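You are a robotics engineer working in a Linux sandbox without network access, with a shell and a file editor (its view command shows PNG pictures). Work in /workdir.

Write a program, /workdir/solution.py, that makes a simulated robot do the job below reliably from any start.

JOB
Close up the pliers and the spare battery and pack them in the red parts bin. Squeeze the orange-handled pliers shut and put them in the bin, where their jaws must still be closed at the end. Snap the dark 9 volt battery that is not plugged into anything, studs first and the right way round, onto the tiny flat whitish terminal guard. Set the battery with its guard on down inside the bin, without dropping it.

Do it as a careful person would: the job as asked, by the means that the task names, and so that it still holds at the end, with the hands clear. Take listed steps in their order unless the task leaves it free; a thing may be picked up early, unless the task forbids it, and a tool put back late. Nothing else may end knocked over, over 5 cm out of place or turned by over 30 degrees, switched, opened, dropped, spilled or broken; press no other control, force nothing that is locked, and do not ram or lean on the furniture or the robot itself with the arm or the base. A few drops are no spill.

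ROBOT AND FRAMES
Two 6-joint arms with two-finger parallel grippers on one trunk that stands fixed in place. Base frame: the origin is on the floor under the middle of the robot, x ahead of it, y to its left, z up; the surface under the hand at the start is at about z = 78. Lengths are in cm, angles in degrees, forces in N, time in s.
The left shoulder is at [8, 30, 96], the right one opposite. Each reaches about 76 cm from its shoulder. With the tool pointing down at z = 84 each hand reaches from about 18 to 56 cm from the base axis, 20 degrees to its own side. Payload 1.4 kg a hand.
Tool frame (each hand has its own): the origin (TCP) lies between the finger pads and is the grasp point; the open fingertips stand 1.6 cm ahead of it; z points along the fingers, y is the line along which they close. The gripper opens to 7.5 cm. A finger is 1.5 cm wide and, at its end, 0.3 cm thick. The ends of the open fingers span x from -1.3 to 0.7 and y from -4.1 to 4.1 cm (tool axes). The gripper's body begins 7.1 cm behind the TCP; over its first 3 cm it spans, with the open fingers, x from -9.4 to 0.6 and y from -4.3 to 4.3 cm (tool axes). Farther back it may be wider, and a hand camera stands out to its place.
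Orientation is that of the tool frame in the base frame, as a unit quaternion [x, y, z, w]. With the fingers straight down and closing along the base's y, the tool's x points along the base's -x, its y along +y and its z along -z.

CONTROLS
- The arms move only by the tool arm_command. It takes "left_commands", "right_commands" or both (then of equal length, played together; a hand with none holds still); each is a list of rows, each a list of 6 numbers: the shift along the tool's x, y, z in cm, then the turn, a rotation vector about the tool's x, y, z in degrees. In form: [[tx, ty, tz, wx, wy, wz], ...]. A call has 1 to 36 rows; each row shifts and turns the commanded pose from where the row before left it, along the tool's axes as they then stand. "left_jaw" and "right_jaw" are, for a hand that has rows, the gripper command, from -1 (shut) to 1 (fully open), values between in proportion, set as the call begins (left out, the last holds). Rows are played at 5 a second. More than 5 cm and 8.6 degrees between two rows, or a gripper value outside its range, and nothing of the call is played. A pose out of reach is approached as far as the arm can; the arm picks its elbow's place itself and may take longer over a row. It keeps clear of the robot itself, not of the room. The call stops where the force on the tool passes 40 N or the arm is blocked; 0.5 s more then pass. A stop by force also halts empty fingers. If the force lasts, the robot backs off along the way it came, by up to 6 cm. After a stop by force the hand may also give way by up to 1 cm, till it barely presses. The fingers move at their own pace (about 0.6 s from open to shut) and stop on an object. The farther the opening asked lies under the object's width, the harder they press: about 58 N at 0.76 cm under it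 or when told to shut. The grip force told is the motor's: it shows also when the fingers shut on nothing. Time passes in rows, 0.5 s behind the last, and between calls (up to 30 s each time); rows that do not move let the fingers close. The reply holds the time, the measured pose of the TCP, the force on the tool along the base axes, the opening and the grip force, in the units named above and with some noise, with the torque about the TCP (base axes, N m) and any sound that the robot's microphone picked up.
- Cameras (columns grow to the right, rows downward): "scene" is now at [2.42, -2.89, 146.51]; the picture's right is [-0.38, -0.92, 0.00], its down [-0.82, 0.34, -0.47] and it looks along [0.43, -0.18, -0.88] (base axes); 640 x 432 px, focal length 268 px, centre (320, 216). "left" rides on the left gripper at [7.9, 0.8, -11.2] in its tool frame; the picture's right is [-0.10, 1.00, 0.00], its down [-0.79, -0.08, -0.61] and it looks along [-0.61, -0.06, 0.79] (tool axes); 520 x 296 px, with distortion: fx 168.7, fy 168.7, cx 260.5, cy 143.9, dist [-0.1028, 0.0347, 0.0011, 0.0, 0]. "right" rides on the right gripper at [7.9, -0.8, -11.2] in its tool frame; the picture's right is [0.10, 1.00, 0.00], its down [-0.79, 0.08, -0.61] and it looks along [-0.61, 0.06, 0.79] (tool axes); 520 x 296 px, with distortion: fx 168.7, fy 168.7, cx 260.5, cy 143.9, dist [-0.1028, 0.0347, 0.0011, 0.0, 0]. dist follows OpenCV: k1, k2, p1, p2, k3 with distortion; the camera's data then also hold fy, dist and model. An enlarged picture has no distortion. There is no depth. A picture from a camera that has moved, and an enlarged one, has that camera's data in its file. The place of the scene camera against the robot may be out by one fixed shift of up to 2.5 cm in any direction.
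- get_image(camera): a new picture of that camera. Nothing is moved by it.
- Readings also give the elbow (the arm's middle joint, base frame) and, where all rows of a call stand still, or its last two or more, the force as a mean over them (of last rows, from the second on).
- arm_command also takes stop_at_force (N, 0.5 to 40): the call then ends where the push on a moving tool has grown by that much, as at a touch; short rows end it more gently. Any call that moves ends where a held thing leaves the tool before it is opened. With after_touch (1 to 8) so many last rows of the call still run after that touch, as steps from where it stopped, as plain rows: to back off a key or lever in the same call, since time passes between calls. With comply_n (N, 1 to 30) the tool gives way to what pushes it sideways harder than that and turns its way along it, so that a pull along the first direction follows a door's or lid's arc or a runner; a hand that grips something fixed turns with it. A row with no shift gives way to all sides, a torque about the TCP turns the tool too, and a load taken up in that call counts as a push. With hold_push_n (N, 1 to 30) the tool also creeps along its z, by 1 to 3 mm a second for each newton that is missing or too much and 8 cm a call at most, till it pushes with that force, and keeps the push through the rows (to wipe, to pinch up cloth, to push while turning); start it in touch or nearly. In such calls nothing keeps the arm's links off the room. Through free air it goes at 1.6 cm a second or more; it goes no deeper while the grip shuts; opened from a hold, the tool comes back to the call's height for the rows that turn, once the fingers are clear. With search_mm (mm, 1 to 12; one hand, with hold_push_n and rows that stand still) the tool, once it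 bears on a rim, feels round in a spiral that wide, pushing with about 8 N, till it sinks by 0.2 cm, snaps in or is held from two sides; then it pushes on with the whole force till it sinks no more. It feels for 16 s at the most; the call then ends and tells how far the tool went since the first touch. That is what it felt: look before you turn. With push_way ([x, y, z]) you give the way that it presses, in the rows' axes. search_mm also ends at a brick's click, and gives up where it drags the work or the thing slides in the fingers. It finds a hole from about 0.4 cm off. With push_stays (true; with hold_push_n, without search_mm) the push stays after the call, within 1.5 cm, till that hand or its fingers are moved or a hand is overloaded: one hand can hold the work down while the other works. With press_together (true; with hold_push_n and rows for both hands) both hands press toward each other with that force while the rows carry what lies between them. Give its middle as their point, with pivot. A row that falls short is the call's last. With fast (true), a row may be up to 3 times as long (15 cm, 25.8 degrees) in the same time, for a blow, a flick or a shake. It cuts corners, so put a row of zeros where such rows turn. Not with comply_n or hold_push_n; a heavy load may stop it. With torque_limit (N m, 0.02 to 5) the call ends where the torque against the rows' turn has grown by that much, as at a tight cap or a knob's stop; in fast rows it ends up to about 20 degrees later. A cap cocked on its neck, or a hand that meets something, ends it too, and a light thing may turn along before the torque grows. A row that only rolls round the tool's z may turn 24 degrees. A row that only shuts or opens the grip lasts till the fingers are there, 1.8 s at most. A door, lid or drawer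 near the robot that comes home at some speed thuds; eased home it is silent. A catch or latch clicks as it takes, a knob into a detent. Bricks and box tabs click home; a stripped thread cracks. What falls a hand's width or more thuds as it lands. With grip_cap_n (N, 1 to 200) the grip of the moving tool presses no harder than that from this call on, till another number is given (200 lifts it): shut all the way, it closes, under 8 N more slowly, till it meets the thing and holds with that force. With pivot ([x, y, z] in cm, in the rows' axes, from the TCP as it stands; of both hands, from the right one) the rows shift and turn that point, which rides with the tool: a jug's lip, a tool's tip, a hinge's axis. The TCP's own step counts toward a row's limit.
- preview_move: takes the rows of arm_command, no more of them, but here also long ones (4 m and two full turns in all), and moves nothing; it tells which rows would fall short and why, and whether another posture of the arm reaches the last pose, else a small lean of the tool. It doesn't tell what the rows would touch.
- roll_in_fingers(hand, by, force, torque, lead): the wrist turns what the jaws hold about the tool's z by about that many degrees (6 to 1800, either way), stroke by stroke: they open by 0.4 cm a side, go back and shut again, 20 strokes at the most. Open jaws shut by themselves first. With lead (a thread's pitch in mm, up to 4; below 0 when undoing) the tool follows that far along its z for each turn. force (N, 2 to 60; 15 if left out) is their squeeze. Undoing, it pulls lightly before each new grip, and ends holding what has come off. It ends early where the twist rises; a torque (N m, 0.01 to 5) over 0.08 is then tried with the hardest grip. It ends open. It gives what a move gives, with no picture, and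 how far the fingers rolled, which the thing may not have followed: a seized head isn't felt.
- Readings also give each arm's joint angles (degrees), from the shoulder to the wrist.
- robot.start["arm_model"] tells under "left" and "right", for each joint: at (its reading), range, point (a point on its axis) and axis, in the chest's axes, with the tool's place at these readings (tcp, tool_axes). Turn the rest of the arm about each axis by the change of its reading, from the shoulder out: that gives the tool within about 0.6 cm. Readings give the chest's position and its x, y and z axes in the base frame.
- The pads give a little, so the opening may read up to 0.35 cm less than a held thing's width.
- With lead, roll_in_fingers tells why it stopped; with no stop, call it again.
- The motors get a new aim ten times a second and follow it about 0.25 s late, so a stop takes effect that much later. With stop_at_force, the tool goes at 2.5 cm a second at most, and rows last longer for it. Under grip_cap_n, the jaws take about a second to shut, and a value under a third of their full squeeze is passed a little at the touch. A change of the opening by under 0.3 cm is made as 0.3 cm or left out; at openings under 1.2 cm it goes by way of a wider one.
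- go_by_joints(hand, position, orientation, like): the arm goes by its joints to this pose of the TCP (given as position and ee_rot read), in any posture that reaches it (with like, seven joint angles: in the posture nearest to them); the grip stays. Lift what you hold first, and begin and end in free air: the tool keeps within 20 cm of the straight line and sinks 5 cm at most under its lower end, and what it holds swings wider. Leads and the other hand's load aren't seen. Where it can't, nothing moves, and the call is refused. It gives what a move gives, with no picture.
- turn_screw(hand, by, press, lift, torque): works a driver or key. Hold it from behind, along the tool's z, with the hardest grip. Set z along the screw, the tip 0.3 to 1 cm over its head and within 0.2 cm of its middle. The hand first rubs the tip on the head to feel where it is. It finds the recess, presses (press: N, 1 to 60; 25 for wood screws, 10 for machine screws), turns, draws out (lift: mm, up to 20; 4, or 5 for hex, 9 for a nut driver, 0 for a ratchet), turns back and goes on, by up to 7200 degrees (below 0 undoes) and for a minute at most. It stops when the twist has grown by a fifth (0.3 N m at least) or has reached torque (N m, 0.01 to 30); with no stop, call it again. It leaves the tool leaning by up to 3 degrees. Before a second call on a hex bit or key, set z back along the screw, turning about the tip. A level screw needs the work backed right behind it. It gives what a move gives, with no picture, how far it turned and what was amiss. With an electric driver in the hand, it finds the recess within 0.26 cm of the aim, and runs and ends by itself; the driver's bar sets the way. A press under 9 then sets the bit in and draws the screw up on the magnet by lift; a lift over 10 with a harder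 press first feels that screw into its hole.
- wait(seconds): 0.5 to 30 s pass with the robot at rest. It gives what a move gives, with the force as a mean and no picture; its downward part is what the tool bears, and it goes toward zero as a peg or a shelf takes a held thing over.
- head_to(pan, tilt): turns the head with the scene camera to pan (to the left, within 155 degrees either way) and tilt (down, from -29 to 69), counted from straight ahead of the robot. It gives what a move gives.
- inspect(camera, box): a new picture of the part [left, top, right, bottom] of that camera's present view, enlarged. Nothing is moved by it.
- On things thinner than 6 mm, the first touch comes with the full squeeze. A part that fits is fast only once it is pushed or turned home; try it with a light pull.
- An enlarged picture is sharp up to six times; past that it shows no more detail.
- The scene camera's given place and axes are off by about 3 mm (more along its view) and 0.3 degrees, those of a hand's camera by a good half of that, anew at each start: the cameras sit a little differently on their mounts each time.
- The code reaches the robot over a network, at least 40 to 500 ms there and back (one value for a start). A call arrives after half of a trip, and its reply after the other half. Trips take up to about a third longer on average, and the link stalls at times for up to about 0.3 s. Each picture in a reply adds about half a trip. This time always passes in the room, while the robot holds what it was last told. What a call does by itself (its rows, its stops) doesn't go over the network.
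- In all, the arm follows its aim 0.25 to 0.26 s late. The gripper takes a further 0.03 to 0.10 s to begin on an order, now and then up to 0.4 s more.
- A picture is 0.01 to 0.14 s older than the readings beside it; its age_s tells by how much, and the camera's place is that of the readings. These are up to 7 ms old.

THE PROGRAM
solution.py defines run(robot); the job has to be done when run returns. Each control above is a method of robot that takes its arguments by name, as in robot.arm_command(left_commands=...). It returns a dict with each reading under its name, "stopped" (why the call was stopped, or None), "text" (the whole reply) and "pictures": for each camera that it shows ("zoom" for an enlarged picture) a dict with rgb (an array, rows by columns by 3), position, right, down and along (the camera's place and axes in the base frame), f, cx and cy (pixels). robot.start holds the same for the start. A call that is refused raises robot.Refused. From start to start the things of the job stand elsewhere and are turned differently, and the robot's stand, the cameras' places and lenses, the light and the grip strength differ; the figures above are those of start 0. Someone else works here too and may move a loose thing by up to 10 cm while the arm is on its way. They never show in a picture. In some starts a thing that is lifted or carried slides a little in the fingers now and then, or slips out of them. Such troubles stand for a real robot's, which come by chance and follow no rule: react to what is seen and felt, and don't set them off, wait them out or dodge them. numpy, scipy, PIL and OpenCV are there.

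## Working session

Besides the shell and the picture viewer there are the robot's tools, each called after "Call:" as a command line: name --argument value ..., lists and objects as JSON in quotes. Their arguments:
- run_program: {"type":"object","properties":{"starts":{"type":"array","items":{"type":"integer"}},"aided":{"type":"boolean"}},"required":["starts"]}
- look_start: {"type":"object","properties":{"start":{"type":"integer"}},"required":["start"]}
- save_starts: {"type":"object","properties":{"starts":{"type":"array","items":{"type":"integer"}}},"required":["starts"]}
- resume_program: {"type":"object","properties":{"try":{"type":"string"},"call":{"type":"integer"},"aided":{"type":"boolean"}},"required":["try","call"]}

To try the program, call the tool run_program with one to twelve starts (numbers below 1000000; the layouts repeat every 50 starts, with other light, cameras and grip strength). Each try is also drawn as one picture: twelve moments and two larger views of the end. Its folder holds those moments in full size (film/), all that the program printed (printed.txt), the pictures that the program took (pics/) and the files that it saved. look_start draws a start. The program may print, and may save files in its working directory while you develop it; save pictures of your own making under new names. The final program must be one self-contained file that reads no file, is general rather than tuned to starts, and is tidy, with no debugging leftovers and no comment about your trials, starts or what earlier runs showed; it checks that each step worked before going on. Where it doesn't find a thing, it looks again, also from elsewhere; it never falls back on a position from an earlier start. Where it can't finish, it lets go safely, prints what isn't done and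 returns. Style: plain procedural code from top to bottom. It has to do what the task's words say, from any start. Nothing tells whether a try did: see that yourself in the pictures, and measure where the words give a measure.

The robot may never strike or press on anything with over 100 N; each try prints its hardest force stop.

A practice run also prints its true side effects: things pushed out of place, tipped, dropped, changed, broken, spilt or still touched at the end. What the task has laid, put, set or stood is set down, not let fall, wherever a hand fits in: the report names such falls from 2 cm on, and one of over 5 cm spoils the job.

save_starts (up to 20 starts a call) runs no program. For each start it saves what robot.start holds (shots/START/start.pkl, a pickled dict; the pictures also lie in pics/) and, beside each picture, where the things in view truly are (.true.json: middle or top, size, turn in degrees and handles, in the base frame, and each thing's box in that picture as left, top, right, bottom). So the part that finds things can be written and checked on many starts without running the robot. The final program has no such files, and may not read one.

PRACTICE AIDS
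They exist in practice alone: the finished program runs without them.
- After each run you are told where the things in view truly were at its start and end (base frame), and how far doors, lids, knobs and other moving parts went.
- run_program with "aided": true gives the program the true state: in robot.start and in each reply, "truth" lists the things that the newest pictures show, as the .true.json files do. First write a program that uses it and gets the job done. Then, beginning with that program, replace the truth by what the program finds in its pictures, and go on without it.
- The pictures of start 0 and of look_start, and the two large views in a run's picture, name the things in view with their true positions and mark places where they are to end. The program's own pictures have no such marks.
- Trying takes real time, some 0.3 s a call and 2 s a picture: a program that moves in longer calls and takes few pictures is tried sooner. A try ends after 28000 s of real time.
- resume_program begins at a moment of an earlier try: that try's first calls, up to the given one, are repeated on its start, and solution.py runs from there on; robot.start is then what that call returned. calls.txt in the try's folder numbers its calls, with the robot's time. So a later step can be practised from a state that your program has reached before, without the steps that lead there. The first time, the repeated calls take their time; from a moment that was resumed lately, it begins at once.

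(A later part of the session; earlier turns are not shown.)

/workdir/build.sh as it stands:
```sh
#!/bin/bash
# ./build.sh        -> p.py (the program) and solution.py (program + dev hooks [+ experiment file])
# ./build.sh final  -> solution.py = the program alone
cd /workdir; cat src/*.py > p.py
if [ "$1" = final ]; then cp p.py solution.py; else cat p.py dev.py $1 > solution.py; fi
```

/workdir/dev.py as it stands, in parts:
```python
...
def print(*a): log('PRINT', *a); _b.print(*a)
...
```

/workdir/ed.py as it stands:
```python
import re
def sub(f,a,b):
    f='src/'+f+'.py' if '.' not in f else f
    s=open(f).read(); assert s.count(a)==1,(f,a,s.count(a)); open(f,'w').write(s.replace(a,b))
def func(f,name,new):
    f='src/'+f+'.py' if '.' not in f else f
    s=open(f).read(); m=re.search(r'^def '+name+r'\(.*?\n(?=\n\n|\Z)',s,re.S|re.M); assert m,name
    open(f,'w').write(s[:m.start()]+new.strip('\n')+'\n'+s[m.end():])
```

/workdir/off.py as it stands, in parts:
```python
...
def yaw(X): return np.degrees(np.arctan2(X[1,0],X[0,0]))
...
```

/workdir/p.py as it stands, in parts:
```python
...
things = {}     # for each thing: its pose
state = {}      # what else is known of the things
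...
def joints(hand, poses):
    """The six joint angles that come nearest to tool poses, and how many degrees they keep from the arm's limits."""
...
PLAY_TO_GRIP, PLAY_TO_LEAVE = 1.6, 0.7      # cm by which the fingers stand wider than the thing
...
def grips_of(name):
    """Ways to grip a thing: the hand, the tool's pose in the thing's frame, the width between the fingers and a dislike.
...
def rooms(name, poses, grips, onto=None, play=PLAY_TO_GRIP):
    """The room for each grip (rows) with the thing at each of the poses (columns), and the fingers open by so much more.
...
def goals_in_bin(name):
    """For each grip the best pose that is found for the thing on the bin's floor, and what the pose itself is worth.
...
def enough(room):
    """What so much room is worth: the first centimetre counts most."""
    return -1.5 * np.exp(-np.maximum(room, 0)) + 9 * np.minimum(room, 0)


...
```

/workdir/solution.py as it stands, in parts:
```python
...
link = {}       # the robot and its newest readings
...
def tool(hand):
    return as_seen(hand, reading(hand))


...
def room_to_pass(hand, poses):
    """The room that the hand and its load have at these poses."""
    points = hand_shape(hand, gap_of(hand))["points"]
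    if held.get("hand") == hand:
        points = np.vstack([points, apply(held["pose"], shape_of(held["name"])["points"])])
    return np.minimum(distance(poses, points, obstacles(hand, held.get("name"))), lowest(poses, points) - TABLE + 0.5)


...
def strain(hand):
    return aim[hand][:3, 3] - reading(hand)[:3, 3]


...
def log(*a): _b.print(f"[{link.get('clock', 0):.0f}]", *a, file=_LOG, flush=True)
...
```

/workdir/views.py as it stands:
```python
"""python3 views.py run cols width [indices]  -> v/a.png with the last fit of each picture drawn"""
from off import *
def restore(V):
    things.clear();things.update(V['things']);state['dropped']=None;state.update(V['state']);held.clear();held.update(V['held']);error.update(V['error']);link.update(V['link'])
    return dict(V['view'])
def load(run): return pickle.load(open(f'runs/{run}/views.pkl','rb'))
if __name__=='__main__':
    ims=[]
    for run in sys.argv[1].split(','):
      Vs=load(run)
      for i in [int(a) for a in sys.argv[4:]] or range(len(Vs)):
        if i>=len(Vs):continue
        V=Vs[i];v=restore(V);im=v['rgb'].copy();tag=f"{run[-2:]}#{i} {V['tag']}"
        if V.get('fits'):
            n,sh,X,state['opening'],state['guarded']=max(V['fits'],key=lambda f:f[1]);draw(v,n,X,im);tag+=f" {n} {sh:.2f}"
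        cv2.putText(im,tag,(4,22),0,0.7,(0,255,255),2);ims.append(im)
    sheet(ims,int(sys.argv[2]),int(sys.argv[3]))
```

```bash
cd /workdir && for s in 237 211; do echo "== $s"; sed -n '/choose -> pliers/,$p' runs/047_start$s/log.txt | grep -E "choose -> pl|route|  f[12] |PRINT|text|sight_bin" | sed -E 's/ +/ /g; s/\[ /[/g; s/ lag .* bin/ bin/; s/ F \[[^]]*\]//' | awk '/choose/{n++} n>=2' | cut -c1-170 | head -48; done
```

```text
== 237
[73] choose -> pliers right width 6.4 grip z [0.17 -0.01 -0.99] goal [67.95 -13.48 79.39] y-83.9 t26.6 final True
[73] route -> right to [66.91 -9.24 85.26] q [21. 69. 31. 54. -15. 110.] least 0.54 top 108 call 69
[77] f1 [45.78 -12.15 92.6 ] q [24. 17. 0. 99. 42. 100. 90.] strain [0.87 0.65 1.09] 1.5 room 5.0 bin [63.9, -8.0, 84.2]
[77] sight_bin -> right True err [0.67 -1.27 -0.83] [-2.87 2.97 0.9 ]
[79] f1 [55.06 -7.09 100.54] q [23. 27. 0. 74. 42. 95. 97.] strain [0.92 0.79 2.09] 2.4 room 6.0 bin [63.9, -8.0, 84.2]
[79] sight_bin -> right True err [1.06 -1.36 -1.22] [-3.16 3.26 0.98]
[82] f1 [62.17 -4.38 103.14] q [23. 41. 0. 51. 45. 95. 104.] strain [0.85 0.43 2.57] 2.7 room 6.0 bin [63.9, -8.0, 84.2]
[82] sight_bin -> right True err [0.71 -1.13 -1.65] [-3.51 2.09 1.58]
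[82] text 76 right hand out of reach, approached as far as the arm can: row 6 (row 6: the arm can't take that pose from this posture; short by 1.0 cm and 1.0 degrees)
[84] f1 [66.19 -6.33 93.35] q [21. 65. 0. 21. 61. 99. 109.] strain [0. 0. 0.] 0.0 room 2.1 bin [63.9, -8.0, 84.2]
[84] PRINT Trouble: the right arm is at the end of its reach.
[84] route -> right to [36.71 -39.13 97.35] q [-25. -1. 105. 63. 33. -66.] least 2.81 top 105 call 76
[86] f1 [64.5 -9.35 103.42] q [20. 39. 0. 53. 42. 103. 103.] strain [0.55 0.34 1.67] 1.8 room 6.0 bin [63.9, -8.0, 84.2]
[88] f1 [59.7 -18.86 101.92] q [9. 29. 0. 66. 44. 90. 64.] strain [0.37 0.22 1.03] 1.1 room 6.0 bin [63.9, -8.0, 84.2]
[90] f1 [51.63 -28.68 99.36] q [-3. 20. 0. 80. 49. 78. 19.] strain [0.25 0.02 0.93] 1.0 room 6.0 bin [63.9, -8.0, 84.2]
[92] f1 [43.14 -36.17 97.87] q [-16. 10. 0. 93. 56. 64. -28.] strain [-0.11 -0.09 1.21] 1.2 room 6.0 bin [63.9, -8.0, 84.2]
[94] f1 [36.72 -39.09 97.35] q [-26. -1. 0. 106. 61. 57. -67.] strain [-0.08 -0.26 1.38] 1.4 room 6.0 bin [63.9, -8.0, 84.2]
[94] sight_bin -> left True err [0.52 -0.52 0.34] [-0.95 -0. -1.2 ]
[94] sight_bin -> right True err [0.77 -0.58 -0.36] [2.3 2.73 1.43]
[94] choose -> pliers right width 6.4 grip z [0.17 -0.01 -0.99] goal [67.86 -13.57 79.48] y-83.5 t27.3 final True
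[94] route -> right to [66.76 -9.31 85.27] q [21. 70. 28. 56. -20. 108.] least 0.48 top 101 call 90
[101] f1 [41.05 -35.75 96.46] q [-12. 9. 0. 98. 57. 73. -38.] strain [0.01 -0.5 0.96] 1.1 room 6.0 bin [63.9, -8.0, 84.2]
[101] sight_bin -> right False err [0.57 -0.73 -0.44] [1.73 3.21 1.56]
[103] f1 [48.55 -28.15 96.52] q [-1. 18. 0. 87. 49. 81. 8.] strain [0.17 -0.19 0.54] 0.6 room 6.0 bin [63.9, -8.0, 84.2]
[103] sight_bin -> right True err [0.59 -1. -0.3 ] [-0.2 3.56 1.35]
[106] f1 [56.07 -17.77 98. ] q [10. 27. 0. 78. 39. 87. 54.] strain [0.33 0.18 0.14] 0.4 room 4.7 bin [63.9, -8.0, 84.2]
[106] sight_bin -> right True err [0.73 -1.39 -1. ] [-1.56 3.2 1.83]
[108] f1 [61.34 -7.4 100.3 ] q [21. 34. 0. 68. 32. 94. 95.] strain [0.62 0.6 0.37] 0.9 room 6.0 bin [63.9, -8.0, 84.2]
[108] sight_bin -> right True err [0.71 -1.31 -1.64] [-3.5 2.05 0.93]
[110] f1 [66.34 -7.16 94.31] q [20. 55. 0. 41. 47. 98. 105.] strain [-0.03 0.68 -0.3 ] 0.7 room 2.2 bin [63.9, -8.0, 84.2]
[110] sight_bin -> right False err [0.58 -1.33 -1.59] [-3.38 2.27 1.2 ]
[110] route -> right to [66.76 -9.31 85.27] q [20. 69. 28. 56. -14. 110.] least 0.45 top 105 call 99
[112] f2 [65.6 -6.4 93.33] q [21. 54. 0. 46. 44. 98. 105.] strain [0.28 0.23 1.84] 1.9 room 2.0 bin [63.9, -8.0, 84.2]
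[113] f2 [65.01 -6.59 96.78] q [22. 46. 0. 55. 36. 99. 104.] strain [0.39 0.12 1.47] 1.5 room 4.6 bin [63.9, -8.0, 84.2]
[114] f2 [64.49 -6.81 97.05] q [22. 42. 0. 62. 32. 99. 103.] strain [0.26 0.34 1.74] 1.8 room 4.6 bin [63.9, -8.0, 84.2]
[114] sight_bin -> right True err [0.79 -1.31 -1.85] [-3.39 2.22 2.04]
[115] f2 [63.77 -6.67 98.29] q [22. 38. 0. 67. 28. 100. 104.] strain [0.26 0.61 1.8 ] 1.9 room 5.7 bin [63.9, -8.0, 84.2]
[116] f2 [63.09 -6.16 99.32] q [23. 35. 0. 71. 25. 100. 104.] strain [0.26 0.55 1.84] 1.9 room 6.0 bin [63.9, -8.0, 84.2]
[117] f2 [62.38 -6. 100.18] q [24. 32. 0. 75. 22. 101. 105.] strain [0.32 0.46 1.96] 2.0 room 6.0 bin [63.9, -8.0, 84.2]
[117] sight_bin -> right True err [0.75 -1.4 -2. ] [-3.68 2.05 1.27]
[118] f2 [61.58 -6. 101.23] q [24. 30. 0. 78. 19. 101. 105.] strain [0.39 0.48 1.97] 2.1 room 6.0 bin [63.9, -8.0, 84.2]
[120] f2 [61. -5.95 102.05] q [24. 27. 0. 82. 16. 101. 105.] strain [0.27 0.51 2.03] 2.1 room 6.0 bin [63.9, -8.0, 84.2]
[120] f2 [59.95 -5.75 102.8 ] q [25. 24. 0. 86. 14. 102. 106.] strain [0.38 0.38 2.16] 2.2 room 6.0 bin [63.9, -8.0, 84.2]
[120] sight_bin -> right True err [0.67 -1.12 -1.98] [-3.98 1.81 0.84]
[122] f2 [59.1 -5.94 103.69] q [25. 21. 0. 90. 10. 101. 106.] strain [0.41 0.44 2.24] 2.3 room 6.0 bin [63.9, -8.0, 84.2]
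[123] f2 [58.31 -6.04 104.4 ] q [25. 19. 0. 93. 7. 101. 106.] strain [0.31 0.54 2.34] 2.4 room 6.0 bin [63.9, -8.0, 84.2]
[124] f2 [57.79 -6. 104.65] q [25. 17. 0. 95. 6. 101. 106.] strain [0.56 0.62 2.38] 2.5 room 6.0 bin [63.9, -8.0, 84.2]
[124] sight_bin -> right True err [0.67 -1.03 -1.88] [-4.06 1.84 0.7 ]
== 211
[78] choose -> pliers right width 6.45 grip z [-0. 0. -1.] goal [66.83 -10.98 79.27] y-87.8 t25.0 final True
[78] route -> right to [66.28 -6.96 85.08] q [19. 70. 31. 50. -5. 111.] least 0.23 top 102 call 68
[83] f1 [34.37 -13.92 96.56] q [17. -9. 0. 122. 43. 78. 97.] strain [0.61 0.56 1.59] 1.8 room 6.0 bin [65.0, -7.0, 84.2]
[83] sight_bin -> right True err [-0.39 -0.03 -1.07] [-2.22 4.93 0.19]
[85] f1 [41.45 -12.82 101.98] q [14. -2. 0. 107. 42. 76. 96.] strain [0.73 0.54 1.56] 1.8 room 6.0 bin [65.0, -7.0, 84.2]
[85] sight_bin -> right True err [-0.03 0.13 -1.26] [-2.24 5.08 -0.55]
[88] f1 [55.18 -9.47 98.47] q [16. 28. 0. 76. 43. 84. 99.] strain [0.66 0.52 1.74] 1.9 room 5.2 bin [65.0, -7.0, 84.2]
[88] sight_bin -> right True err [-0.32 -0.03 -1.36] [-2.46 4.94 -0.79]
[89] f1 [58.16 -8.83 95.91] q [16. 37. 0. 67. 44. 84. 99.] strain [0.7 0.62 1.88] 2.1 room 2.5 bin [65.0, -7.0, 84.2]
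[89] sight_bin -> right True err [-0.05 -0.1 -1.79] [-2.74 5.05 -0.96]
[89] route -> right to [66.28 -6.96 85.08] q [18. 65. 40. 46. -4. 109.] least 0.28 top 108 call 77
[92] f2 [58.18 -9.2 95.87] q [16. 37. 0. 66. 46. 84. 99.] strain [0.72 0.53 2.62] 2.8 room 2.5 bin [65.0, -7.0, 84.2]
[93] f2 [57.97 -9.66 97.11] q [15. 35. 0. 67. 46. 82. 100.] strain [0.64 0.5 3.23] 3.3 room 3.7 bin [65.0, -7.0, 84.2]
[94] f2 [57.79 -10.14 98.76] q [14. 33. 0. 68. 45. 81. 100.] strain [0.43 0.57 3.28] 3.4 room 5.2 bin [65.0, -7.0, 84.2]
[94] sight_bin -> right True err [0.04 0.13 -1.95] [-2.47 5.28 -0.6 ]
[95] f2 [57.32 -10.39 99.87] q [13. 30. 0. 70. 44. 80. 100.] strain [0.39 0.54 3.3 ] 3.4 room 6.0 bin [65.0, -7.0, 84.2]
[96] f2 [57.02 -10.8 101.15] q [13. 29. 0. 70. 45. 79. 100.] strain [0.33 0.58 3.13] 3.2 room 6.0 bin [65.0, -7.0, 84.2]
[97] f2 [56.71 -10.94 102.17] q [12. 27. 0. 70. 45. 78. 100.] strain [0.23 0.4 3.04] 3.1 room 6.0 bin [65.0, -7.0, 84.2]
[97] sight_bin -> right True err [0.13 0.46 -1.88] [-1.84 5.26 -0.3 ]
[99] f2 [56.31 -11.44 103.04] q [11. 26. 0. 72. 46. 77. 100.] strain [0.18 0.37 3.12] 3.1 room 6.0 bin [65.0, -7.0, 84.2]
[100] f2 [55.95 -11.84 104.3 ] q [11. 24. 0. 72. 46. 76. 100.] strain [0.06 0.38 3.02] 3.0 room 6.0 bin [65.0, -7.0, 84.2]
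[101] f2 [55.42 -12.27 105.26] q [10. 23. 0. 72. 47. 75. 100.] strain [0.05 0.46 3.02] 3.1 room 6.0 bin [65.0, -7.0, 84.2]
[101] sight_bin -> right True err [0.19 0.36 -1.82] [-1.69 5.25 -0.23]
[102] f2 [54.97 -12.63 106.35] q [10. 21. 0. 73. 47. 74. 100.] strain [0.03 0.55 2.97] 3.0 room 6.0 bin [65.0, -7.0, 84.2]
[103] f2 [54.59 -12.87 107.1 ] q [9. 20. 0. 74. 47. 73. 101.] strain [-0.08 0.55 3.18] 3.2 room 6.0 bin [65.0, -7.0, 84.2]
[104] f2 [54.27 -12.97 107.84] q [9. 19. 0. 74. 48. 72. 101.] strain [-0. 0.48 3.2 ] 3.2 room 6.0 bin [65.0, -7.0, 84.2]
[104] sight_bin -> right True err [0.24 0.36 -1.85] [-1.46 5.3 -0.27]
[106] f2 [54.62 -12.87 108.02] q [9. 19. 0. 73. 47. 72. 100.] strain [0.68 0.7 2.36] 2.6 room 6.0 bin [65.0, -7.0, 84.2]
[107] f2 [56.23 -12.49 106.14] q [9. 23. 0. 71. 45. 73. 100.] strain [0.62 0.86 2.59] 2.8 room 6.0 bin [65.0, -7.0, 84.2]
[108] f2 [56.8 -12.03 105.72] q [9. 25. 0. 70. 45. 73. 100.] strain [0.64 0.8 2.38] 2.6 room 6.0 bin [65.0, -7.0, 84.2]
[108] sight_bin -> right True err [0.22 0.16 -1.91] [-1.63 4.92 -0.43]
[109] f2 [57.75 -11.77 104.67] q [10. 28. 0. 67. 46. 73. 99.] strain [0.53 0.8 2.33] 2.5 room 6.0 bin [65.0, -7.0, 84.2]
[110] f2 [58.43 -11.57 103.54] q [10. 30. 0. 66. 45. 73. 98.] strain [0.49 0.92 2.47] 2.7 room 6.0 bin [65.0, -7.0, 84.2]
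[111] f2 [58.86 -11.09 102.84] q [10. 32. 0. 65. 44. 73. 98.] strain [0.66 0.81 2.45] 2.7 room 6.0 bin [65.0, -7.0, 84.2]
[111] sight_bin -> right True err [0.13 0.07 -1.92] [-1.6 4.75 -0.45]
[113] f2 [59.65 -10.83 101.72] q [11. 34. 0. 64. 43. 73. 98.] strain [0.75 0.78 2.59] 2.8 room 6.0 bin [65.0, -7.0, 84.2]
[114] f2 [60.34 -10.63 101. ] q [11. 36. 0. 63. 43. 74. 98.] strain [0.76 0.81 2.52] 2.8 room 6.0 bin [65.0, -7.0, 84.2]
[115] f2 [61.12 -10.15 99.96] q [11. 38. 0. 61. 42. 74. 97.] strain [0.66 0.69 2.45] 2.6 room 6.0 bin [65.0, -7.0, 84.2]
[115] sight_bin -> right True err [-0.16 -0.15 -1.91] [-1.87 4.9 -0.98]
[116] f2 [61.66 -10.02 98.98] q [11. 41. 0. 59. 42. 74. 97.] strain [0.58 0.73 2.4 ] 2.6 room 5.7 bin [65.0, -7.0, 84.2]
[118] f2 [62.11 -9.8 97.9 ] q [11. 43. 0. 58. 41. 74. 96.] strain [0.65 0.86 2.35] 2.6 room 4.9 bin [65.0, -7.0, 84.2]
[119] f2 [62.51 -9.35 96.65] q [12. 44. 0. 58. 40. 74. 96.] strain [0.83 0.83 2.56] 2.8 room 4.3 bin [65.0, -7.0, 84.2]
[119] sight_bin -> right True err [-0.41 -0.14 -1.95] [-1.8 4.99 -1.14]
[120] f2 [63.29 -9.15 96.08] q [12. 47. 0. 54. 40. 74. 95.] strain [0.69 0.86 2.32] 2.6 room 3.9 bin [65.0, -7.0, 84.2]
[121] f2 [63.61 -8.86 94.91] q [12. 49. 0. 54. 39. 74. 95.] strain [0.75 0.9 2.2 ] 2.5 room 3.1 bin [65.0, -7.0, 84.2]
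[122] f2 [63.98 -8.51 93.42] q [12. 51. 0. 53. 38. 75. 95.] strain [0.89 0.89 2.4 ] 2.7 room 2.4 bin [65.0, -7.0, 84.2]
[122] sight_bin -> right True err [-0.88 -0.18 -2.19] [-2.23 5.3 -1.07]
[124] f2 [64.67 -8.22 92.67] q [12. 54. 0. 49. 38. 75. 94.] strain [0.72 0.86 2.31] 2.6 room 1.7 bin [65.0, -7.0, 84.2]
```

```bash
cd /workdir && for s in 237 211; do echo "== $s"; grep -E "  f[12] |PRINT|text|lower|check_grip|set_gap|  c " runs/047_start$s/log.txt | sed -E 's/ +/ /g; s/\[ /[/g; s/ TRUE.*//' | awk '/f2/{a[n++]=$0;next}{a[n++]=$0}END{for(i=0;i<n;i++)if(a[i]~/f2/)l=i; for(i=l-9;i<l+8&&i<n;i++)print a[i]}' | cut -c1-215; done
```

```text
== 237
[135] f2 [65.41 -6.47 95.47] q [23. 46. 0. 58. 35. 104. 109.] F [-8.6, -3.5, -4.6] strain [0.35 0.11 0. ] 0.4 room 3.9 lag [0.13 -0. 0.11] [0.28 0.14 -0.01] bin [63.9, -8.0, 84.2]
[136] f2 [65.71 -6.71 94.46] q [23. 49. 0. 54. 38. 104. 110.] F [-15.2, -6.4, -6.7] strain [0.34 0.15 -0.15] 0.4 room 3.3 lag [0.03 -0.03 0.16] [0.16 0.33 -0.09] bin [63.9, -8.0, 84.2]
[137] f2 [66.18 -6.96 93.25] q [22. 52. 0. 50. 40. 105. 110.] F [-15.4, -6.0, -5.7] strain [0.24 0.17 -0.27] 0.4 room 2.4 lag [0.13 -0.01 0.13] [0.14 0.01 -0.28] bin [63.9, -8.0, 84.2]
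[138] f2 [66.41 -7.07 92.12] q [22. 54. 0. 46. 43. 105. 110.] F [-4.8, -1.7, -3.4] strain [0.18 0.04 -0.35] 0.4 room 1.8 lag [0.08 0.14 0.09] [-0.23 0.1 -0.02] bin [63.9, -8.0, 84.2]
[139] f2 [66.62 -7.47 91. ] q [22. 57. 0. 43. 46. 105. 110.] F [-16.7, -6.9, -5.8] strain [0.14 0.02 -0.41] 0.4 room 1.6 lag [0.07 0.03 0.08] [-0.04 0.26 -0.07] bin [63.9, -8.0, 84.2]
[140] f2 [66.86 -7.65 89.82] q [22. 61. 0. 38. 49. 105. 110.] F [-4.0, -0.8, -3.2] strain [0.03 -0.18 -0.53] 0.6 room 1.0 lag [0.14 0.21 0.13] [-0.04 0.14 -0.06] bin [63.9, -8.0, 84.2]
[141] f2 [66.96 -8. 88.73] q [21. 63. 0. 35. 51. 105. 111.] F [-3.1, -1.2, -2.8] strain [-0.08 -0.36 -0.68] 0.8 room 0.8 lag [0.16 0.2 0.17] [0.16 -0.14 0.07] bin [63.9, -8.0, 84.2]
[142] f2 [67.25 -8.4 88.04] q [21. 66. 0. 31. 53. 106. 111.] F [1.8, 1.1, -2.9] strain [-0.48 -0.53 -1.29] 1.5 room 0.5 lag [0.42 0.17 0.62] [0.34 -0.98 0.12] bin [63.9, -8.0, 84.3]
[143] f2 [67.57 -8.89 87.53] q [20. 71. 0. 20. 60. 105. 112.] F [4.1, 1.7, -0.2] strain [-1.27 -0.61 -2.51] 2.9 room 0.1 lag [0.77 0.07 1.25] [1.13 -1.27 -0.53] bin [63.8, -8.0, 84.3]
[144] f2 [65.99 -9.66 82.91] q [20. 76. 0. 19. 63. 106. 112.] F [-4.5, -2.0, -2.4] strain [-0.66 -0.35 -0.11] 0.8 room 0.2 lag [-0.64 -0.3 -2.32] [-1.14 3.36 -0.24] bin [62.5, -7.9, 84.3]
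[147] check_grip -> slid 0.35 gap 6.37 in tool [-3.89 0.06 2.32] now [67.62 -13.56 83.81] y-82.9 t26.8
[150] lower goal [66.95 -9.4 80.99]
[151] c [65.98 -9.67 83.85] r [-1.14 2.05 -0.03] F [14.2, 6.1, -4.6] gap 6.37 strain [0.12 -0.05 1.39] 
[152] c [67.31 -9.28 84.87] r [0.42 -1.31 -0.06] F [-7.7, -2.4, -4.1] gap 6.37 strain [-0.2 -0.16 -0.22] 
[153] c [67.16 -9.29 84.54] r [0.16 -0.39 -0.11] F [7.7, 3.8, -3.0] gap 6.37 strain [-0.46 -0.3 -0.51] 
[154] c [66.89 -9.44 83.59] r [-0.28 0.54 -0.04] F [7.9, 2.6, -3.4] gap 6.37 strain [-0.38 -0.27 -0.16] 
[155] c [66.97 -9.42 83.27] r [-0.3 0.37 0.05] F [-8.3, -2.8, -1.8] gap 6.37 strain [-0.36 -0.24 -0.44] 
== 211
[129] f2 [65.9 -7.25 87.98] q [13. 61. 0. 45. 36. 75. 93.] F [-6.2, -1.7, -3.0] strain [0.85 1.04 2.46] 2.8 room 0.8 lag [0.1 -0.04 -0.09] [-0.16 0.28 -0.02] bin [65.0, -7.0, 84.2]
[130] f2 [66.11 -6.91 86.88] q [13. 63. 0. 43. 35. 75. 93.] F [-8.8, -2.7, -2.7] strain [0.9 1.05 2.54] 2.9 room 0.7 lag [0.03 0.04 -0.05] [0.12 0.58 -0.09] bin [65.0, -7.0, 84.2]
[131] f2 [66.45 -6.72 87.07] q [14. 64. 0. 40. 37. 77. 94.] F [0.8, -0.5, -0.9] strain [0.67 0.91 2.15] 2.4 room 0.5 lag [0.27 0.16 0.43] [0.3 -0.88 1.08] bin [65.0, -7.0, 84.2]
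[132] f2 [66.24 -6.81 86.29] q [15. 65. 0. 39. 40. 80. 96.] F [0.9, -0.3, -1.7] strain [0.78 0.92 2.2 ] 2.5 room 0.6 lag [-0.02 0.02 -0.06] [-0.35 0.23 0.24] bin [65.0, -7.0, 84.2]
[133] f2 [66.43 -6.69 86.05] q [15. 67. 0. 35. 42. 82. 99.] F [-8.0, -3.0, -2.6] strain [0.7 0.83 2.23] 2.5 room 0.6 lag [0.11 0.11 -0.02] [0.39 0.2 -0.04] bin [65.0, -7.0, 84.2]
[135] f2 [66.34 -6.76 85.71] q [16. 69. 0. 29. 47. 85. 101.] F [-7.6, -2.6, -2.8] strain [0.76 0.81 2.34] 2.6 room 0.6 lag [-0.02 0.03 -0.1 ] [-0.05 0.38 0.11] bin [65.0, -7.0, 84.2]
[136] f2 [66.19 -6.85 85.12] q [16. 72. 0. 24. 51. 87. 103.] F [-6.0, -2.9, -3.2] strain [0.97 0.86 2.8 ] 3.1 room 0.5 lag [-0.17 -0.04 -0.44] [-0.31 1.1 0.12] bin [65.0, -7.0, 84.3]
[137] f2 [66.25 -6.8 85.05] q [17. 72. 0. 23. 52. 90. 106.] F [0.7, 0.5, -4.0] strain [0.87 0.75 3.05] 3.3 room 0.4 lag [0.13 0.12 -0.24] [-0.05 0.21 0.09] bin [65.0, -7.0, 84.3]
[138] f2 [65.9 -6.87 84.67] q [18. 72. 0. 25. 52. 92. 107.] F [0.2, 0.1, -4.0] strain [0.92 0.59 3.42] 3.6 room 0.4 lag [-0. 0.18 -0.39] [0.24 0.49 0.68] bin [65.0, -7.0, 84.3]
[139] f2 [65.78 -6.96 84.73] q [18. 72. 0. 24. 54. 94. 109.] F [11.6, 3.9, -4.3] strain [0.93 0.42 3.64] 3.8 room 0.3 lag [0.01 0.17 -0.22] [-0.13 0.4 -0.13] bin [64.8, -7.1, 84.3]
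[143] check_grip -> slid 0.06 gap 6.45 in tool [-4.04 -0.13 1.65] now [66.38 -11.08 84. ] y-87.5 t25.2
[146] lower goal [66.36 -7. 81.01]
[148] c [66.14 -7.12 85.05] r [-0.03 -0.14 0.09] F [-7.7, -2.4, -2.3] gap 6.45 strain [0.78 0.59 2.01] 
[148] c [65.76 -7.14 82.91] r [-0.39 1.64 0.01] F [6.7, 2.3, -3.4] gap 6.45 strain [1.11 0.65 3.48] 
[149] c [66.6 -6.93 83.14] r [0.02 -0.5 -0.23] F [-5.9, -2.6, -2.9] gap 6.45 strain [0.96 0.62 2.7 ] 
[150] c [66.45 -6.98 82.99] r [-0.02 0.01 0.09] F [-7.2, -2.3, -3.0] gap 6.45 strain [0.95 0.64 2.25] 
[151] c [66.27 -7.01 81.6 ] r [-0.18 0.71 0.13] F [12.1, 4.0, -2.1] gap 6.45 strain [1.12 0.69 3.05] 
```

```bash
cd /workdir && cat > t_far.py <<'EOF'
from views import *
import p
for run in sys.argv[1:]:
    Vs=load(run)
    V=[v for v in Vs if v['state']['opening']<=3 and not v['held'] and 'pliers' in v['things'] and 'bin' in v['things']][0]
    restore(V);state['troubles']=2
    sv=[v for v in Vs if v['tag']=='scene'][0]
    poses,own=goals_in_bin('pliers');grips=grips_of('pliers')
    here=rooms('pliers',things['pliers'][None],grips)[:,0]
    there=np.array([rooms('pliers',poses[i][None],[g],play=PLAY_TO_LEAVE)[0,0] for i,g in enumerate(grips)])
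    print(run,things['bin'][:2,3],round(yaw(things['bin'])))
    for narrow in (False,True):
        ids=[i for i,g in enumerate(grips) if (g[2]<4)==narrow]
        for i in sorted(ids,key=lambda i:-(enough(there[i])+own[i]))[:3]:
            g=grips[i];T=poses[i]@g[1]
            print('  ',g[0],g[2],'z',g[1][:3,2].round(2).tolist(),'x',g[1][0,0].round(1),'here %.2f there %.2f own %.2f'%(here[i],there[i],own[i]),'tilt %.0f'%np.degrees(np.arccos(poses[i][2,2])),T[:3,3],joints(g[0],T)[0][0].round())
EOF
python3 t_far.py 047_start237 047_start211 042_start60 042_start50; grep -l "pliers .* width 3.1" runs/*/log.txt
```

```text
047_start237 [64.8 -8.6] 176
   right 6.5 z [0.17, -0.01, -0.98] x -1.0 here 3.00 there 0.43 own -0.74 tilt 27 [66.9 -9.3 81. ] [ 21.  69.  40.  44. -18. 105.]
   right 6.5 z [0.0, 0.0, -1.0] x -1.0 here 3.00 there 0.17 own -0.96 tilt 24 [67.  -9.5 81.1] [ 19.  71.  36.  48. -12. 113.]
   right 6.5 z [0.0, 0.0, -1.0] x 1.0 here 3.00 there -0.15 own -1.45 tilt 33 [67.  -9.7 81.3] [ 27.  75.  33.  38. -16. -65.]
   right 3.1 z [-0.17, 0.0, -0.98] x 1.0 here 2.54 there 0.62 own -0.88 tilt 26 [ 67.3 -14.7  81.4] [ 20.  68.  42.  40.  -2. -75.]
   right 3.1 z [-0.5, 0.0, -0.87] x 0.9 here -0.36 there 0.57 own -0.85 tilt 17 [ 64.5 -14.6  82.5] [ 16.  65.  42.  48.  13. -67.]
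   right 3.1 z [0.0, 0.0, -1.0] x 1.0 here 3.00 there 0.48 own -0.82 tilt 27 [ 67.8 -14.6  80.9] [ 21.  71.  39.  40.  -6. -79.]
047_start211 [64.2 -6.5] 0
   right 6.5 z [0.0, 0.0, -1.0] x -1.0 here 3.00 there 0.55 own -1.05 tilt 25 [66.3 -6.9 81. ] [ 19.  71.  38.  42.  -7. 109.]
   right 6.5 z [-0.17, 0.01, -0.98] x -1.0 here 3.00 there 0.50 own -1.06 tilt 26 [66.3 -7.  81.8] [ 18.  70.  39.  42.  -5. 110.]
   right 6.5 z [0.17, -0.01, -0.98] x -1.0 here 3.00 there 0.51 own -1.12 tilt 28 [66.3 -7.  81.2] [ 20.  70.  38.  42. -10. 106.]
   right 3.1 z [-0.5, 0.0, -0.87] x 0.9 here 3.00 there 0.97 own -0.86 tilt 13 [ 64.7 -12.2  80.1] [ 14.  68.  42.  40.  25. -65.]
   right 3.1 z [-0.64, 0.0, -0.77] x 0.8 here 3.00 there 0.90 own -0.90 tilt 15 [ 65.2 -12.2  81.2] [ 12.  67.  43.  39.  29. -68.]
   right 3.1 z [-0.34, 0.0, -0.94] x 0.9 here 3.00 there 1.05 own -1.09 tilt 25 [ 67.2 -12.2  80.8] [ 16.  69.  42.  36.  14. -77.]
042_start60 [59.6 -6.4] 0
   right 6.5 z [-0.34, 0.02, -0.94] x 0.9 here 3.00 there 0.90 own -0.85 tilt 14 [61.1 -7.3 80.5] [ 21.  68.  42.  46.  16. -64.]
   right 6.5 z [-0.5, 0.03, -0.87] x 0.9 here 3.00 there 0.89 own -0.96 tilt 15 [61.4 -7.4 80.9] [ 20.  63.  50.  38.  16. -61.]
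   right 6.5 z [-0.64, 0.04, -0.77] x 0.8 here 3.00 there 0.88 own -0.97 tilt 15 [61.1 -7.6 81.7] [ 18.  64.  47.  42.  22. -63.]
   right 3.1 z [0.64, 0.0, -0.77] x -0.8 here -4.06 there 1.32 own -0.68 tilt 22 [ 62.2 -10.9  80.3] [ 25.  68.  44.  50. -40.  99.]
   right 3.1 z [0.0, 0.0, -1.0] x 1.0 here 3.00 there 1.67 own -0.81 tilt 22 [ 62.1 -11.8  80.6] [ 20.  65.  46.  45.   4. -74.]
   right 3.1 z [-0.5, 0.0, -0.87] x 0.9 here 3.00 there 1.72 own -0.84 tilt 9 [ 60.2 -12.1  80.7] [ 15.  64.  47.  49.  22. -67.]
042_start50 [48.4 -6.8] 0
   right 6.5 z [0.0, 0.0, -1.0] x 1.0 here 3.00 there 0.92 own -0.76 tilt 8 [48.9 -7.4 80.7] [ 30.  63.  48.  67.   2. -65.]
   right 6.5 z [-0.5, 0.03, -0.87] x 0.9 here -0.59 there 0.91 own -0.82 tilt 13 [49.7 -7.7 81.2] [ 25.  47.  76.  40.  17. -66.]
   right 6.5 z [-0.17, 0.01, -0.98] x 1.0 here 3.00 there 0.89 own -0.85 tilt 8 [49.3 -7.5 80.6] [ 29.  57.  58.  58.   4. -65.]
   right 3.1 z [0.0, 0.0, -1.0] x 1.0 here 1.16 there 2.43 own -0.78 tilt 2 [ 48.6 -12.1  80.2] [ 27.  62.  51.  70.  -2. -69.]
   right 3.1 z [-0.34, 0.0, -0.94] x 0.9 here -1.90 there 2.41 own -0.79 tilt 0 [ 48.4 -12.4  80. ] [ 20.  55.  64.  60.  17. -75.]
   right 3.1 z [0.17, -0.0, -0.98] x 1.0 here 2.58 there 2.41 own -0.79 tilt 7 [ 49.1 -12.   80.1] [ 30.  62.  54.  66. -10. -67.]
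runs/039_start122/log.txt
```

```bash
cd /workdir && python3 - <<'EOF'
from ed import sub
sub('d_motion', '''    """Goes along a path, watching the bin if told so; carefully, in short steps and no further if the hand is held up."""
''', '''    """Goes along a path, watching the bin if told so; carefully, in short steps and no further if the hand is held up.

    Where the hand is clear of all things, more of its lag is put down to the joints' friction.
    """
''')
sub('d_motion', '''        if carefully and norm(strain(hand)) > most:
''', '''        if carefully and norm(strain(hand)) > most + np.clip(room_to_pass(hand, tool(hand)[None])[0] - 1, 0, 2):
''')
EOF
cat > x_far.py <<'EOF'

_follow = follow
_command = command
_F = [0, 0]
def command(hand, poses):
    try: _command(hand, poses)
    finally:
        if _F[0] and held:
            log(f"     f{_F[0]} {tool(hand)[:3, 3]} q {np.round(link[hand + '_joint angles'])} strain {strain(hand)} {norm(strain(hand)):.1f} room {room_to_pass(hand, tool(hand)[None])[0]:.1f} bin {_T['red parts bin']['centre']}", 'OLDFIRE' if _F[0] == 2 and norm(strain(hand)) > _F[1] else '')
def follow(hand, path, carefully, watch=False):
    _F[:] = 1 + carefully, max(4.5, norm(strain(hand)) + 1.5)
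    try: _follow(hand, path, carefully, watch)
    finally: _F[0] = 0
_steps_left = steps_left
def steps_left():
    return [s for s in _steps_left() if s[0] is pack_pliers]
EOF
./build.sh x_far.py && python3 -m py_compile solution.py
```

```text
(no output)
```

Call:
run_program --starts '[237,87,37,337,387,311]' --aided true

```text
start 237: the program ran to its end; ended at 181 s after 181 calls; force stops 0; side effects: none; picture: runs/048_start237/film.png
truly, at the start (base frame, cm): pliers handle middle [37.2, -15.2, 78.9], turned to 30.0 degrees (shut 0.0, open 30.0); orange combination pliers middle [42.4, -13.6, 78.9], turned -67.0 degrees; battery terminal guard middle [58.0, 12.2, 78.3], turned 144.0 degrees; spare 9 volt battery middle [63.0, 20.0, 80.3], turned -90.0 degrees; red parts bin middle [63.9, -8.0, 84.2], turned 176.0 degrees; cream surface socket middle [79.9, 30.8, 80.0], turned -84.0 degrees; light blue cable middle [82.6, -35.9, 78.8]
truly, at the end (base frame, cm): pliers handle middle [64.6, -6.6, 79.3], turned to 0.0 degrees (shut 0.0, open 30.0); orange combination pliers middle [67.3, -8.3, 79.3], turned -83.0 degrees; battery terminal guard middle [58.0, 12.2, 78.3], turned 144.0 degrees; spare 9 volt battery middle [63.0, 20.0, 80.3], turned -90.0 degrees; red parts bin middle [63.5, -8.0, 84.3], turned 176.0 degrees
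truly, parts that move: pliers handle turns from 0 (shut) to 30 (open) degrees: 30 at the start, -0 to 30 on the way, 0 at the end; white switch third rocker turns from -7 (shut) to 7 (open) degrees: 7 at the start, 7 to 7 on the way, 7 at the end; white switch second rocker turns from -7 (shut) to 7 (open) degrees: 7 at the start, 7 to 7 on the way, 7 at the end; white switch first rocker turns from -7 (shut) to 7 (open) degrees: -7 at the start, -7 to -7 on the way, -7 at the end
Done.

start 87: the program ran to its end; ended at 331 s after 312 calls; force stops 0; side effects: none; picture: runs/048_start87/film.png
truly, at the start (base frame, cm): pliers handle middle [37.2, -15.2, 78.9], turned to 30.0 degrees (shut 0.0, open 30.0); orange combination pliers middle [42.4, -13.6, 78.9], turned -67.0 degrees; battery terminal guard middle [58.0, 12.2, 78.3], turned 144.0 degrees; spare 9 volt battery middle [63.0, 20.0, 80.3], turned -90.0 degrees; red parts bin middle [63.9, -8.0, 84.2], turned 176.0 degrees; cream surface socket middle [79.9, 30.8, 80.0], turned -84.0 degrees; light blue cable middle [82.6, -35.9, 78.8]
truly, at the end (base frame, cm): pliers handle middle [64.4, -6.5, 79.3], turned to 0.0 degrees (shut 0.0, open 30.0); orange combination pliers middle [67.1, -8.2, 79.3], turned -83.0 degrees; battery terminal guard middle [58.0, 12.2, 78.3], turned 144.0 degrees; spare 9 volt battery middle [63.0, 20.0, 80.3], turned -90.0 degrees; red parts bin middle [63.4, -7.9, 84.3], turned 176.0 degrees
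truly, parts that move: pliers handle turns from 0 (shut) to 30 (open) degrees: 30 at the start, -0 to 30 on the way, 0 at the end; white switch third rocker turns from -7 (shut) to 7 (open) degrees: 7 at the start, 7 to 7 on the way, 7 at the end; white switch second rocker turns from -7 (shut) to 7 (open) degrees: 7 at the start, 7 to 7 on the way, 7 at the end; white switch first rocker turns from -7 (shut) to 7 (open) degrees: -7 at the start, -7 to -7 on the way, -7 at the end
Trouble: the right arm is at the end of its reach.
Trouble: the right arm is at the end of its reach.
Trouble: the right arm is at the end of its reach.
Done.

start 37: the program ran to its end; ended at 190 s after 179 calls; force stops 0; side effects: none; picture: runs/048_start37/film.png
truly, at the start (base frame, cm): pliers handle middle [37.2, -15.2, 78.9], turned to 30.0 degrees (shut 0.0, open 30.0); orange combination pliers middle [42.4, -13.6, 78.9], turned -67.0 degrees; battery terminal guard middle [58.0, 12.2, 78.3], turned 144.0 degrees; spare 9 volt battery middle [63.0, 20.0, 80.3], turned -90.0 degrees; red parts bin middle [63.9, -8.0, 84.2], turned 176.0 degrees; cream surface socket middle [79.9, 30.8, 80.0], turned -84.0 degrees; light blue cable middle [82.6, -35.9, 78.8]
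truly, at the end (base frame, cm): pliers handle middle [64.3, -6.2, 79.3], turned to 0.0 degrees (shut 0.0, open 30.0); orange combination pliers middle [67.0, -7.8, 79.3], turned -82.0 degrees; battery terminal guard middle [58.0, 12.2, 78.3], turned 144.0 degrees; spare 9 volt battery middle [63.0, 20.0, 80.3], turned -90.0 degrees; red parts bin middle [63.1, -7.9, 84.2], turned 176.0 degrees
truly, parts that move: pliers handle turns from 0 (shut) to 30 (open) degrees: 30 at the start, -0 to 30 on the way, 0 at the end; white switch third rocker turns from -7 (shut) to 7 (open) degrees: 7 at the start, 7 to 7 on the way, 7 at the end; white switch second rocker turns from -7 (shut) to 7 (open) degrees: 7 at the start, 7 to 7 on the way, 7 at the end; white switch first rocker turns from -7 (shut) to 7 (open) degrees: -7 at the start, -7 to -7 on the way, -7 at the end
Done.

start 337: the program ran to its end; ended at 192 s after 170 calls; force stops 0; side effects: none; picture: runs/048_start337/film.png
truly, at the start (base frame, cm): pliers handle middle [37.2, -15.2, 78.9], turned to 30.0 degrees (shut 0.0, open 30.0); orange combination pliers middle [42.4, -13.6, 78.9], turned -67.0 degrees; battery terminal guard middle [58.0, 12.2, 78.3], turned 144.0 degrees; spare 9 volt battery middle [63.0, 20.0, 80.3], turned -90.0 degrees; red parts bin middle [63.9, -8.0, 84.2], turned 176.0 degrees; cream surface socket middle [79.9, 30.8, 80.0], turned -84.0 degrees; light blue cable middle [82.6, -35.9, 78.8]
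truly, at the end (base frame, cm): pliers handle middle [65.2, -6.2, 79.3], turned to 0.0 degrees (shut 0.0, open 30.0); orange combination pliers middle [68.0, -7.8, 79.3], turned -81.0 degrees; battery terminal guard middle [58.0, 12.2, 78.3], turned 144.0 degrees; spare 9 volt battery middle [63.0, 20.0, 80.3], turned -90.0 degrees; red parts bin middle [63.8, -8.0, 84.2], turned 176.0 degrees
truly, parts that move: pliers handle turns from 0 (shut) to 30 (open) degrees: 30 at the start, -0 to 30 on the way, 0 at the end; white switch third rocker turns from -7 (shut) to 7 (open) degrees: 7 at the start, 7 to 7 on the way, 7 at the end; white switch second rocker turns from -7 (shut) to 7 (open) degrees: 7 at the start, 7 to 7 on the way, 7 at the end; white switch first rocker turns from -7 (shut) to 7 (open) degrees: -7 at the start, -7 to -7 on the way, -7 at the end
Done.

start 387: the program ran to its end; ended at 213 s after 170 calls; force stops 0; side effects: none; picture: runs/048_start387/film.png
truly, at the start (base frame, cm): pliers handle middle [37.2, -15.2, 78.9], turned to 30.0 degrees (shut 0.0, open 30.0); orange combination pliers middle [42.4, -13.6, 78.9], turned -67.0 degrees; battery terminal guard middle [58.0, 12.2, 78.3], turned 144.0 degrees; spare 9 volt battery middle [63.0, 20.0, 80.3], turned -90.0 degrees; red parts bin middle [63.9, -8.0, 84.2], turned 176.0 degrees; cream surface socket middle [79.9, 30.8, 80.0], turned -84.0 degrees; light blue cable middle [82.6, -35.9, 78.8]
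truly, at the end (base frame, cm): pliers handle middle [64.5, -6.2, 79.3], turned to 0.0 degrees (shut 0.0, open 30.0); orange combination pliers middle [67.2, -7.9, 79.3], turned -84.0 degrees; battery terminal guard middle [58.0, 12.2, 78.3], turned 144.0 degrees; spare 9 volt battery middle [63.0, 20.0, 80.3], turned -90.0 degrees; red parts bin middle [63.4, -7.9, 84.3], turned 176.0 degrees
truly, parts that move: pliers handle turns from 0 (shut) to 30 (open) degrees: 30 at the start, -0 to 30 on the way, 0 at the end; white switch third rocker turns from -7 (shut) to 7 (open) degrees: 7 at the start, 7 to 7 on the way, 7 at the end; white switch second rocker turns from -7 (shut) to 7 (open) degrees: 7 at the start, 7 to 7 on the way, 7 at the end; white switch first rocker turns from -7 (shut) to 7 (open) degrees: -7 at the start, -7 to -7 on the way, -7 at the end
Done.

start 311: the program ran to its end; ended at 228 s after 189 calls; force stops 0; side effects: none; picture: runs/048_start311/film.png
truly, at the start (base frame, cm): pliers handle middle [35.7, -11.6, 78.9], turned to 30.0 degrees (shut 0.0, open 30.0); orange combination pliers middle [41.2, -11.4, 78.9], turned -82.0 degrees; battery terminal guard middle [60.1, 12.5, 78.3], turned 157.0 degrees; spare 9 volt battery middle [63.0, 20.0, 80.3], turned -90.0 degrees; red parts bin middle [65.0, -7.0, 84.2], turned 0.0 degrees; cream surface socket middle [79.9, 30.8, 80.0], turned -84.0 degrees; light blue cable middle [82.6, -35.9, 78.8]
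truly, at the end (base frame, cm): pliers handle middle [66.9, -5.9, 79.3], turned to 0.0 degrees (shut 0.0, open 30.0); orange combination pliers middle [69.6, -7.7, 79.3], turned -85.0 degrees; battery terminal guard middle [60.1, 12.5, 78.3], turned 157.0 degrees; spare 9 volt battery middle [63.0, 20.0, 80.3], turned -90.0 degrees
truly, parts that move: pliers handle turns from 0 (shut) to 30 (open) degrees: 30 at the start, -0 to 30 on the way, 0 at the end; white switch first rocker turns from -7 (shut) to 7 (open) degrees: -7 at the start, -7 to -7 on the way, -7 at the end
Done.
```

```bash
cd /workdir && grep -H OLDFIRE runs/048_*/log.txt | sed -E 's/ +/ /g; s/\[ /[/g; s/runs.048_//' | cut -c1-170 | head -12; echo; grep -E -A1 "out of reach" runs/048_start87/log.txt | sed -E 's/ +/ /g; s/\[ /[/g' | cut -c1-200; for s in 237 87 37 337 387 311; do echo -n "$s max strain with room>2: "; grep " f2 " runs/048_start$s/log.txt | sed -E 's/.*\] ([0-9.]+) room ([-0-9.]+) .*/\1 \2/' | awk '$2>2&&$1>m{m=$1}END{print m}'; done
```

```text
start237/log.txt:[93] f2 [66.22 -5.77 99.51] q [22. 48. 0. 46. 42. 98. 110.] strain [0.62 0.5 5.09] 5.2 room 6.0 bin [63.9, -8.0, 84.2] OLDFIRE
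start237/log.txt:[95] f2 [66.01 -5.44 101.95] q [22. 44. 0. 50. 38. 99. 109.] strain [0.55 0.44 4.82] 4.9 room 6.0 bin [63.9, -8.0, 84.2] OLDFIRE
start237/log.txt:[97] f2 [65.91 -5.39 103.9 ] q [23. 41. 0. 53. 35. 99. 110.] strain [0.38 0.42 4.64] 4.7 room 6.0 bin [63.9, -8.0, 84.2] OLDFIRE
start237/log.txt:[98] f2 [65.7 -5.11 104.75] q [23. 40. 0. 54. 34. 100. 109.] strain [0.34 0.26 4.8 ] 4.8 room 6.0 bin [63.9, -8.0, 84.2] OLDFIRE
start237/log.txt:[99] f2 [65.52 -5.18 106.17] q [23. 38. 0. 57. 31. 100. 109.] strain [0.25 0.24 4.71] 4.7 room 6.0 bin [63.9, -8.0, 84.2] OLDFIRE
start237/log.txt:[100] f2 [65.31 -5.17 107.26] q [23. 36. 0. 57. 30. 100. 109.] strain [0.12 0.27 4.68] 4.7 room 6.0 bin [63.9, -8.0, 84.2] OLDFIRE
start237/log.txt:[101] f2 [65. -5.09 108.28] q [23. 34. 0. 60. 28. 100. 109.] strain [0.06 0.29 4.81] 4.8 room 6.0 bin [63.9, -8.0, 84.2] OLDFIRE
start337/log.txt:[95] f2 [67.08 -6.02 92.94] q [22. 54. 0. 44. 46. 100. 110.] strain [1.04 0.47 4.51] 4.7 room 2.0 bin [63.9, -8.0, 84.2] OLDFIRE
start337/log.txt:[99] f2 [67.1 -5.63 97.56] q [22. 49. 0. 46. 43. 101. 108.] strain [0.91 0.36 4.76] 4.9 room 5.0 bin [63.9, -8.0, 84.2] OLDFIRE
start337/log.txt:[100] f2 [67.02 -5.4 99.81] q [22. 47. 0. 48. 41. 101. 108.] strain [0.86 0.33 4.5 ] 4.6 room 6.0 bin [63.9, -8.0, 84.2] OLDFIRE
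start337/log.txt:[102] f2 [67.12 -5.3 100.66] q [22. 45. 0. 50. 39. 100. 107.] strain [0.72 0.43 4.53] 4.6 room 6.0 bin [63.9, -8.0, 84.2] OLDFIRE
start337/log.txt:[102] f2 [67.04 -5.08 101.3 ] q [22. 44. 0. 50. 38. 100. 107.] strain [0.55 0.46 5.03] 5.1 room 6.0 bin [63.9, -8.0, 84.2] OLDFIRE

[86] text 77 right hand out of reach, approached as far as the arm can: row 1 (row 1: the arm can't take that pose from this posture; short by 0.6 cm and 1.0 degrees)
[88] f2 [63.81 -5.98 92.53] q [20. 68. 0. 17. 63. 95. 110.] strain [0. 0. 0.] 0.0 room 1.9 bin [63.9, -8.0, 84.2] 
--
[113] text 100 right hand out of reach, approached as far as the arm can: row 6 (row 6: the arm is stretched; short by 1.0 cm and 1.0 degrees)
[115] f1 [63.62 -5.75 96.45] q [22. 62. 0. 22. 59. 101. 110.] strain [0. 0. 0.] 0.0 room 4.4 bin [63.9, -8.0, 84.2] 
--
[197] text 181 right hand out of reach, approached as far as the arm can: row 1 (row 1: the arm is stretched; short by 0.6 cm and 0.0 degrees)
[199] f2 [63.91 -6.63 93.41] q [22. 65. 0. 20. 60. 105. 105.] strain [0. 0. 0.] 0.0 room 2.6 bin [63.9, -8.0, 84.2] 
237 max strain with room>2: 5.2
87 max strain with room>2: 2.6
37 max strain with room>2: 5.3
337 max strain with room>2: 5.1
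387 max strain with room>2: 4.9
311 max strain with room>2: 3.8
```

```bash
cd /workdir && ./build.sh final && python3 -m py_compile solution.py && diff bak/solution_final2.py solution.py; cp solution.py bak/solution_final3.py; cp -r src bak/src_c12
```

```text
992c992,995
<     """Goes along a path, watching the bin if told so; carefully, in short steps and no further if the hand is held up."""
---
>     """Goes along a path, watching the bin if told so; carefully, in short steps and no further if the hand is held up.
> 
>     Where the hand is clear of all things, more of its lag is put down to the joints' friction.
>     """
1001c1004
<         if carefully and norm(strain(hand)) > most:
---
>         if carefully and norm(strain(hand)) > most + np.clip(room_to_pass(hand, tool(hand)[None])[0] - 1, 0, 2):
```

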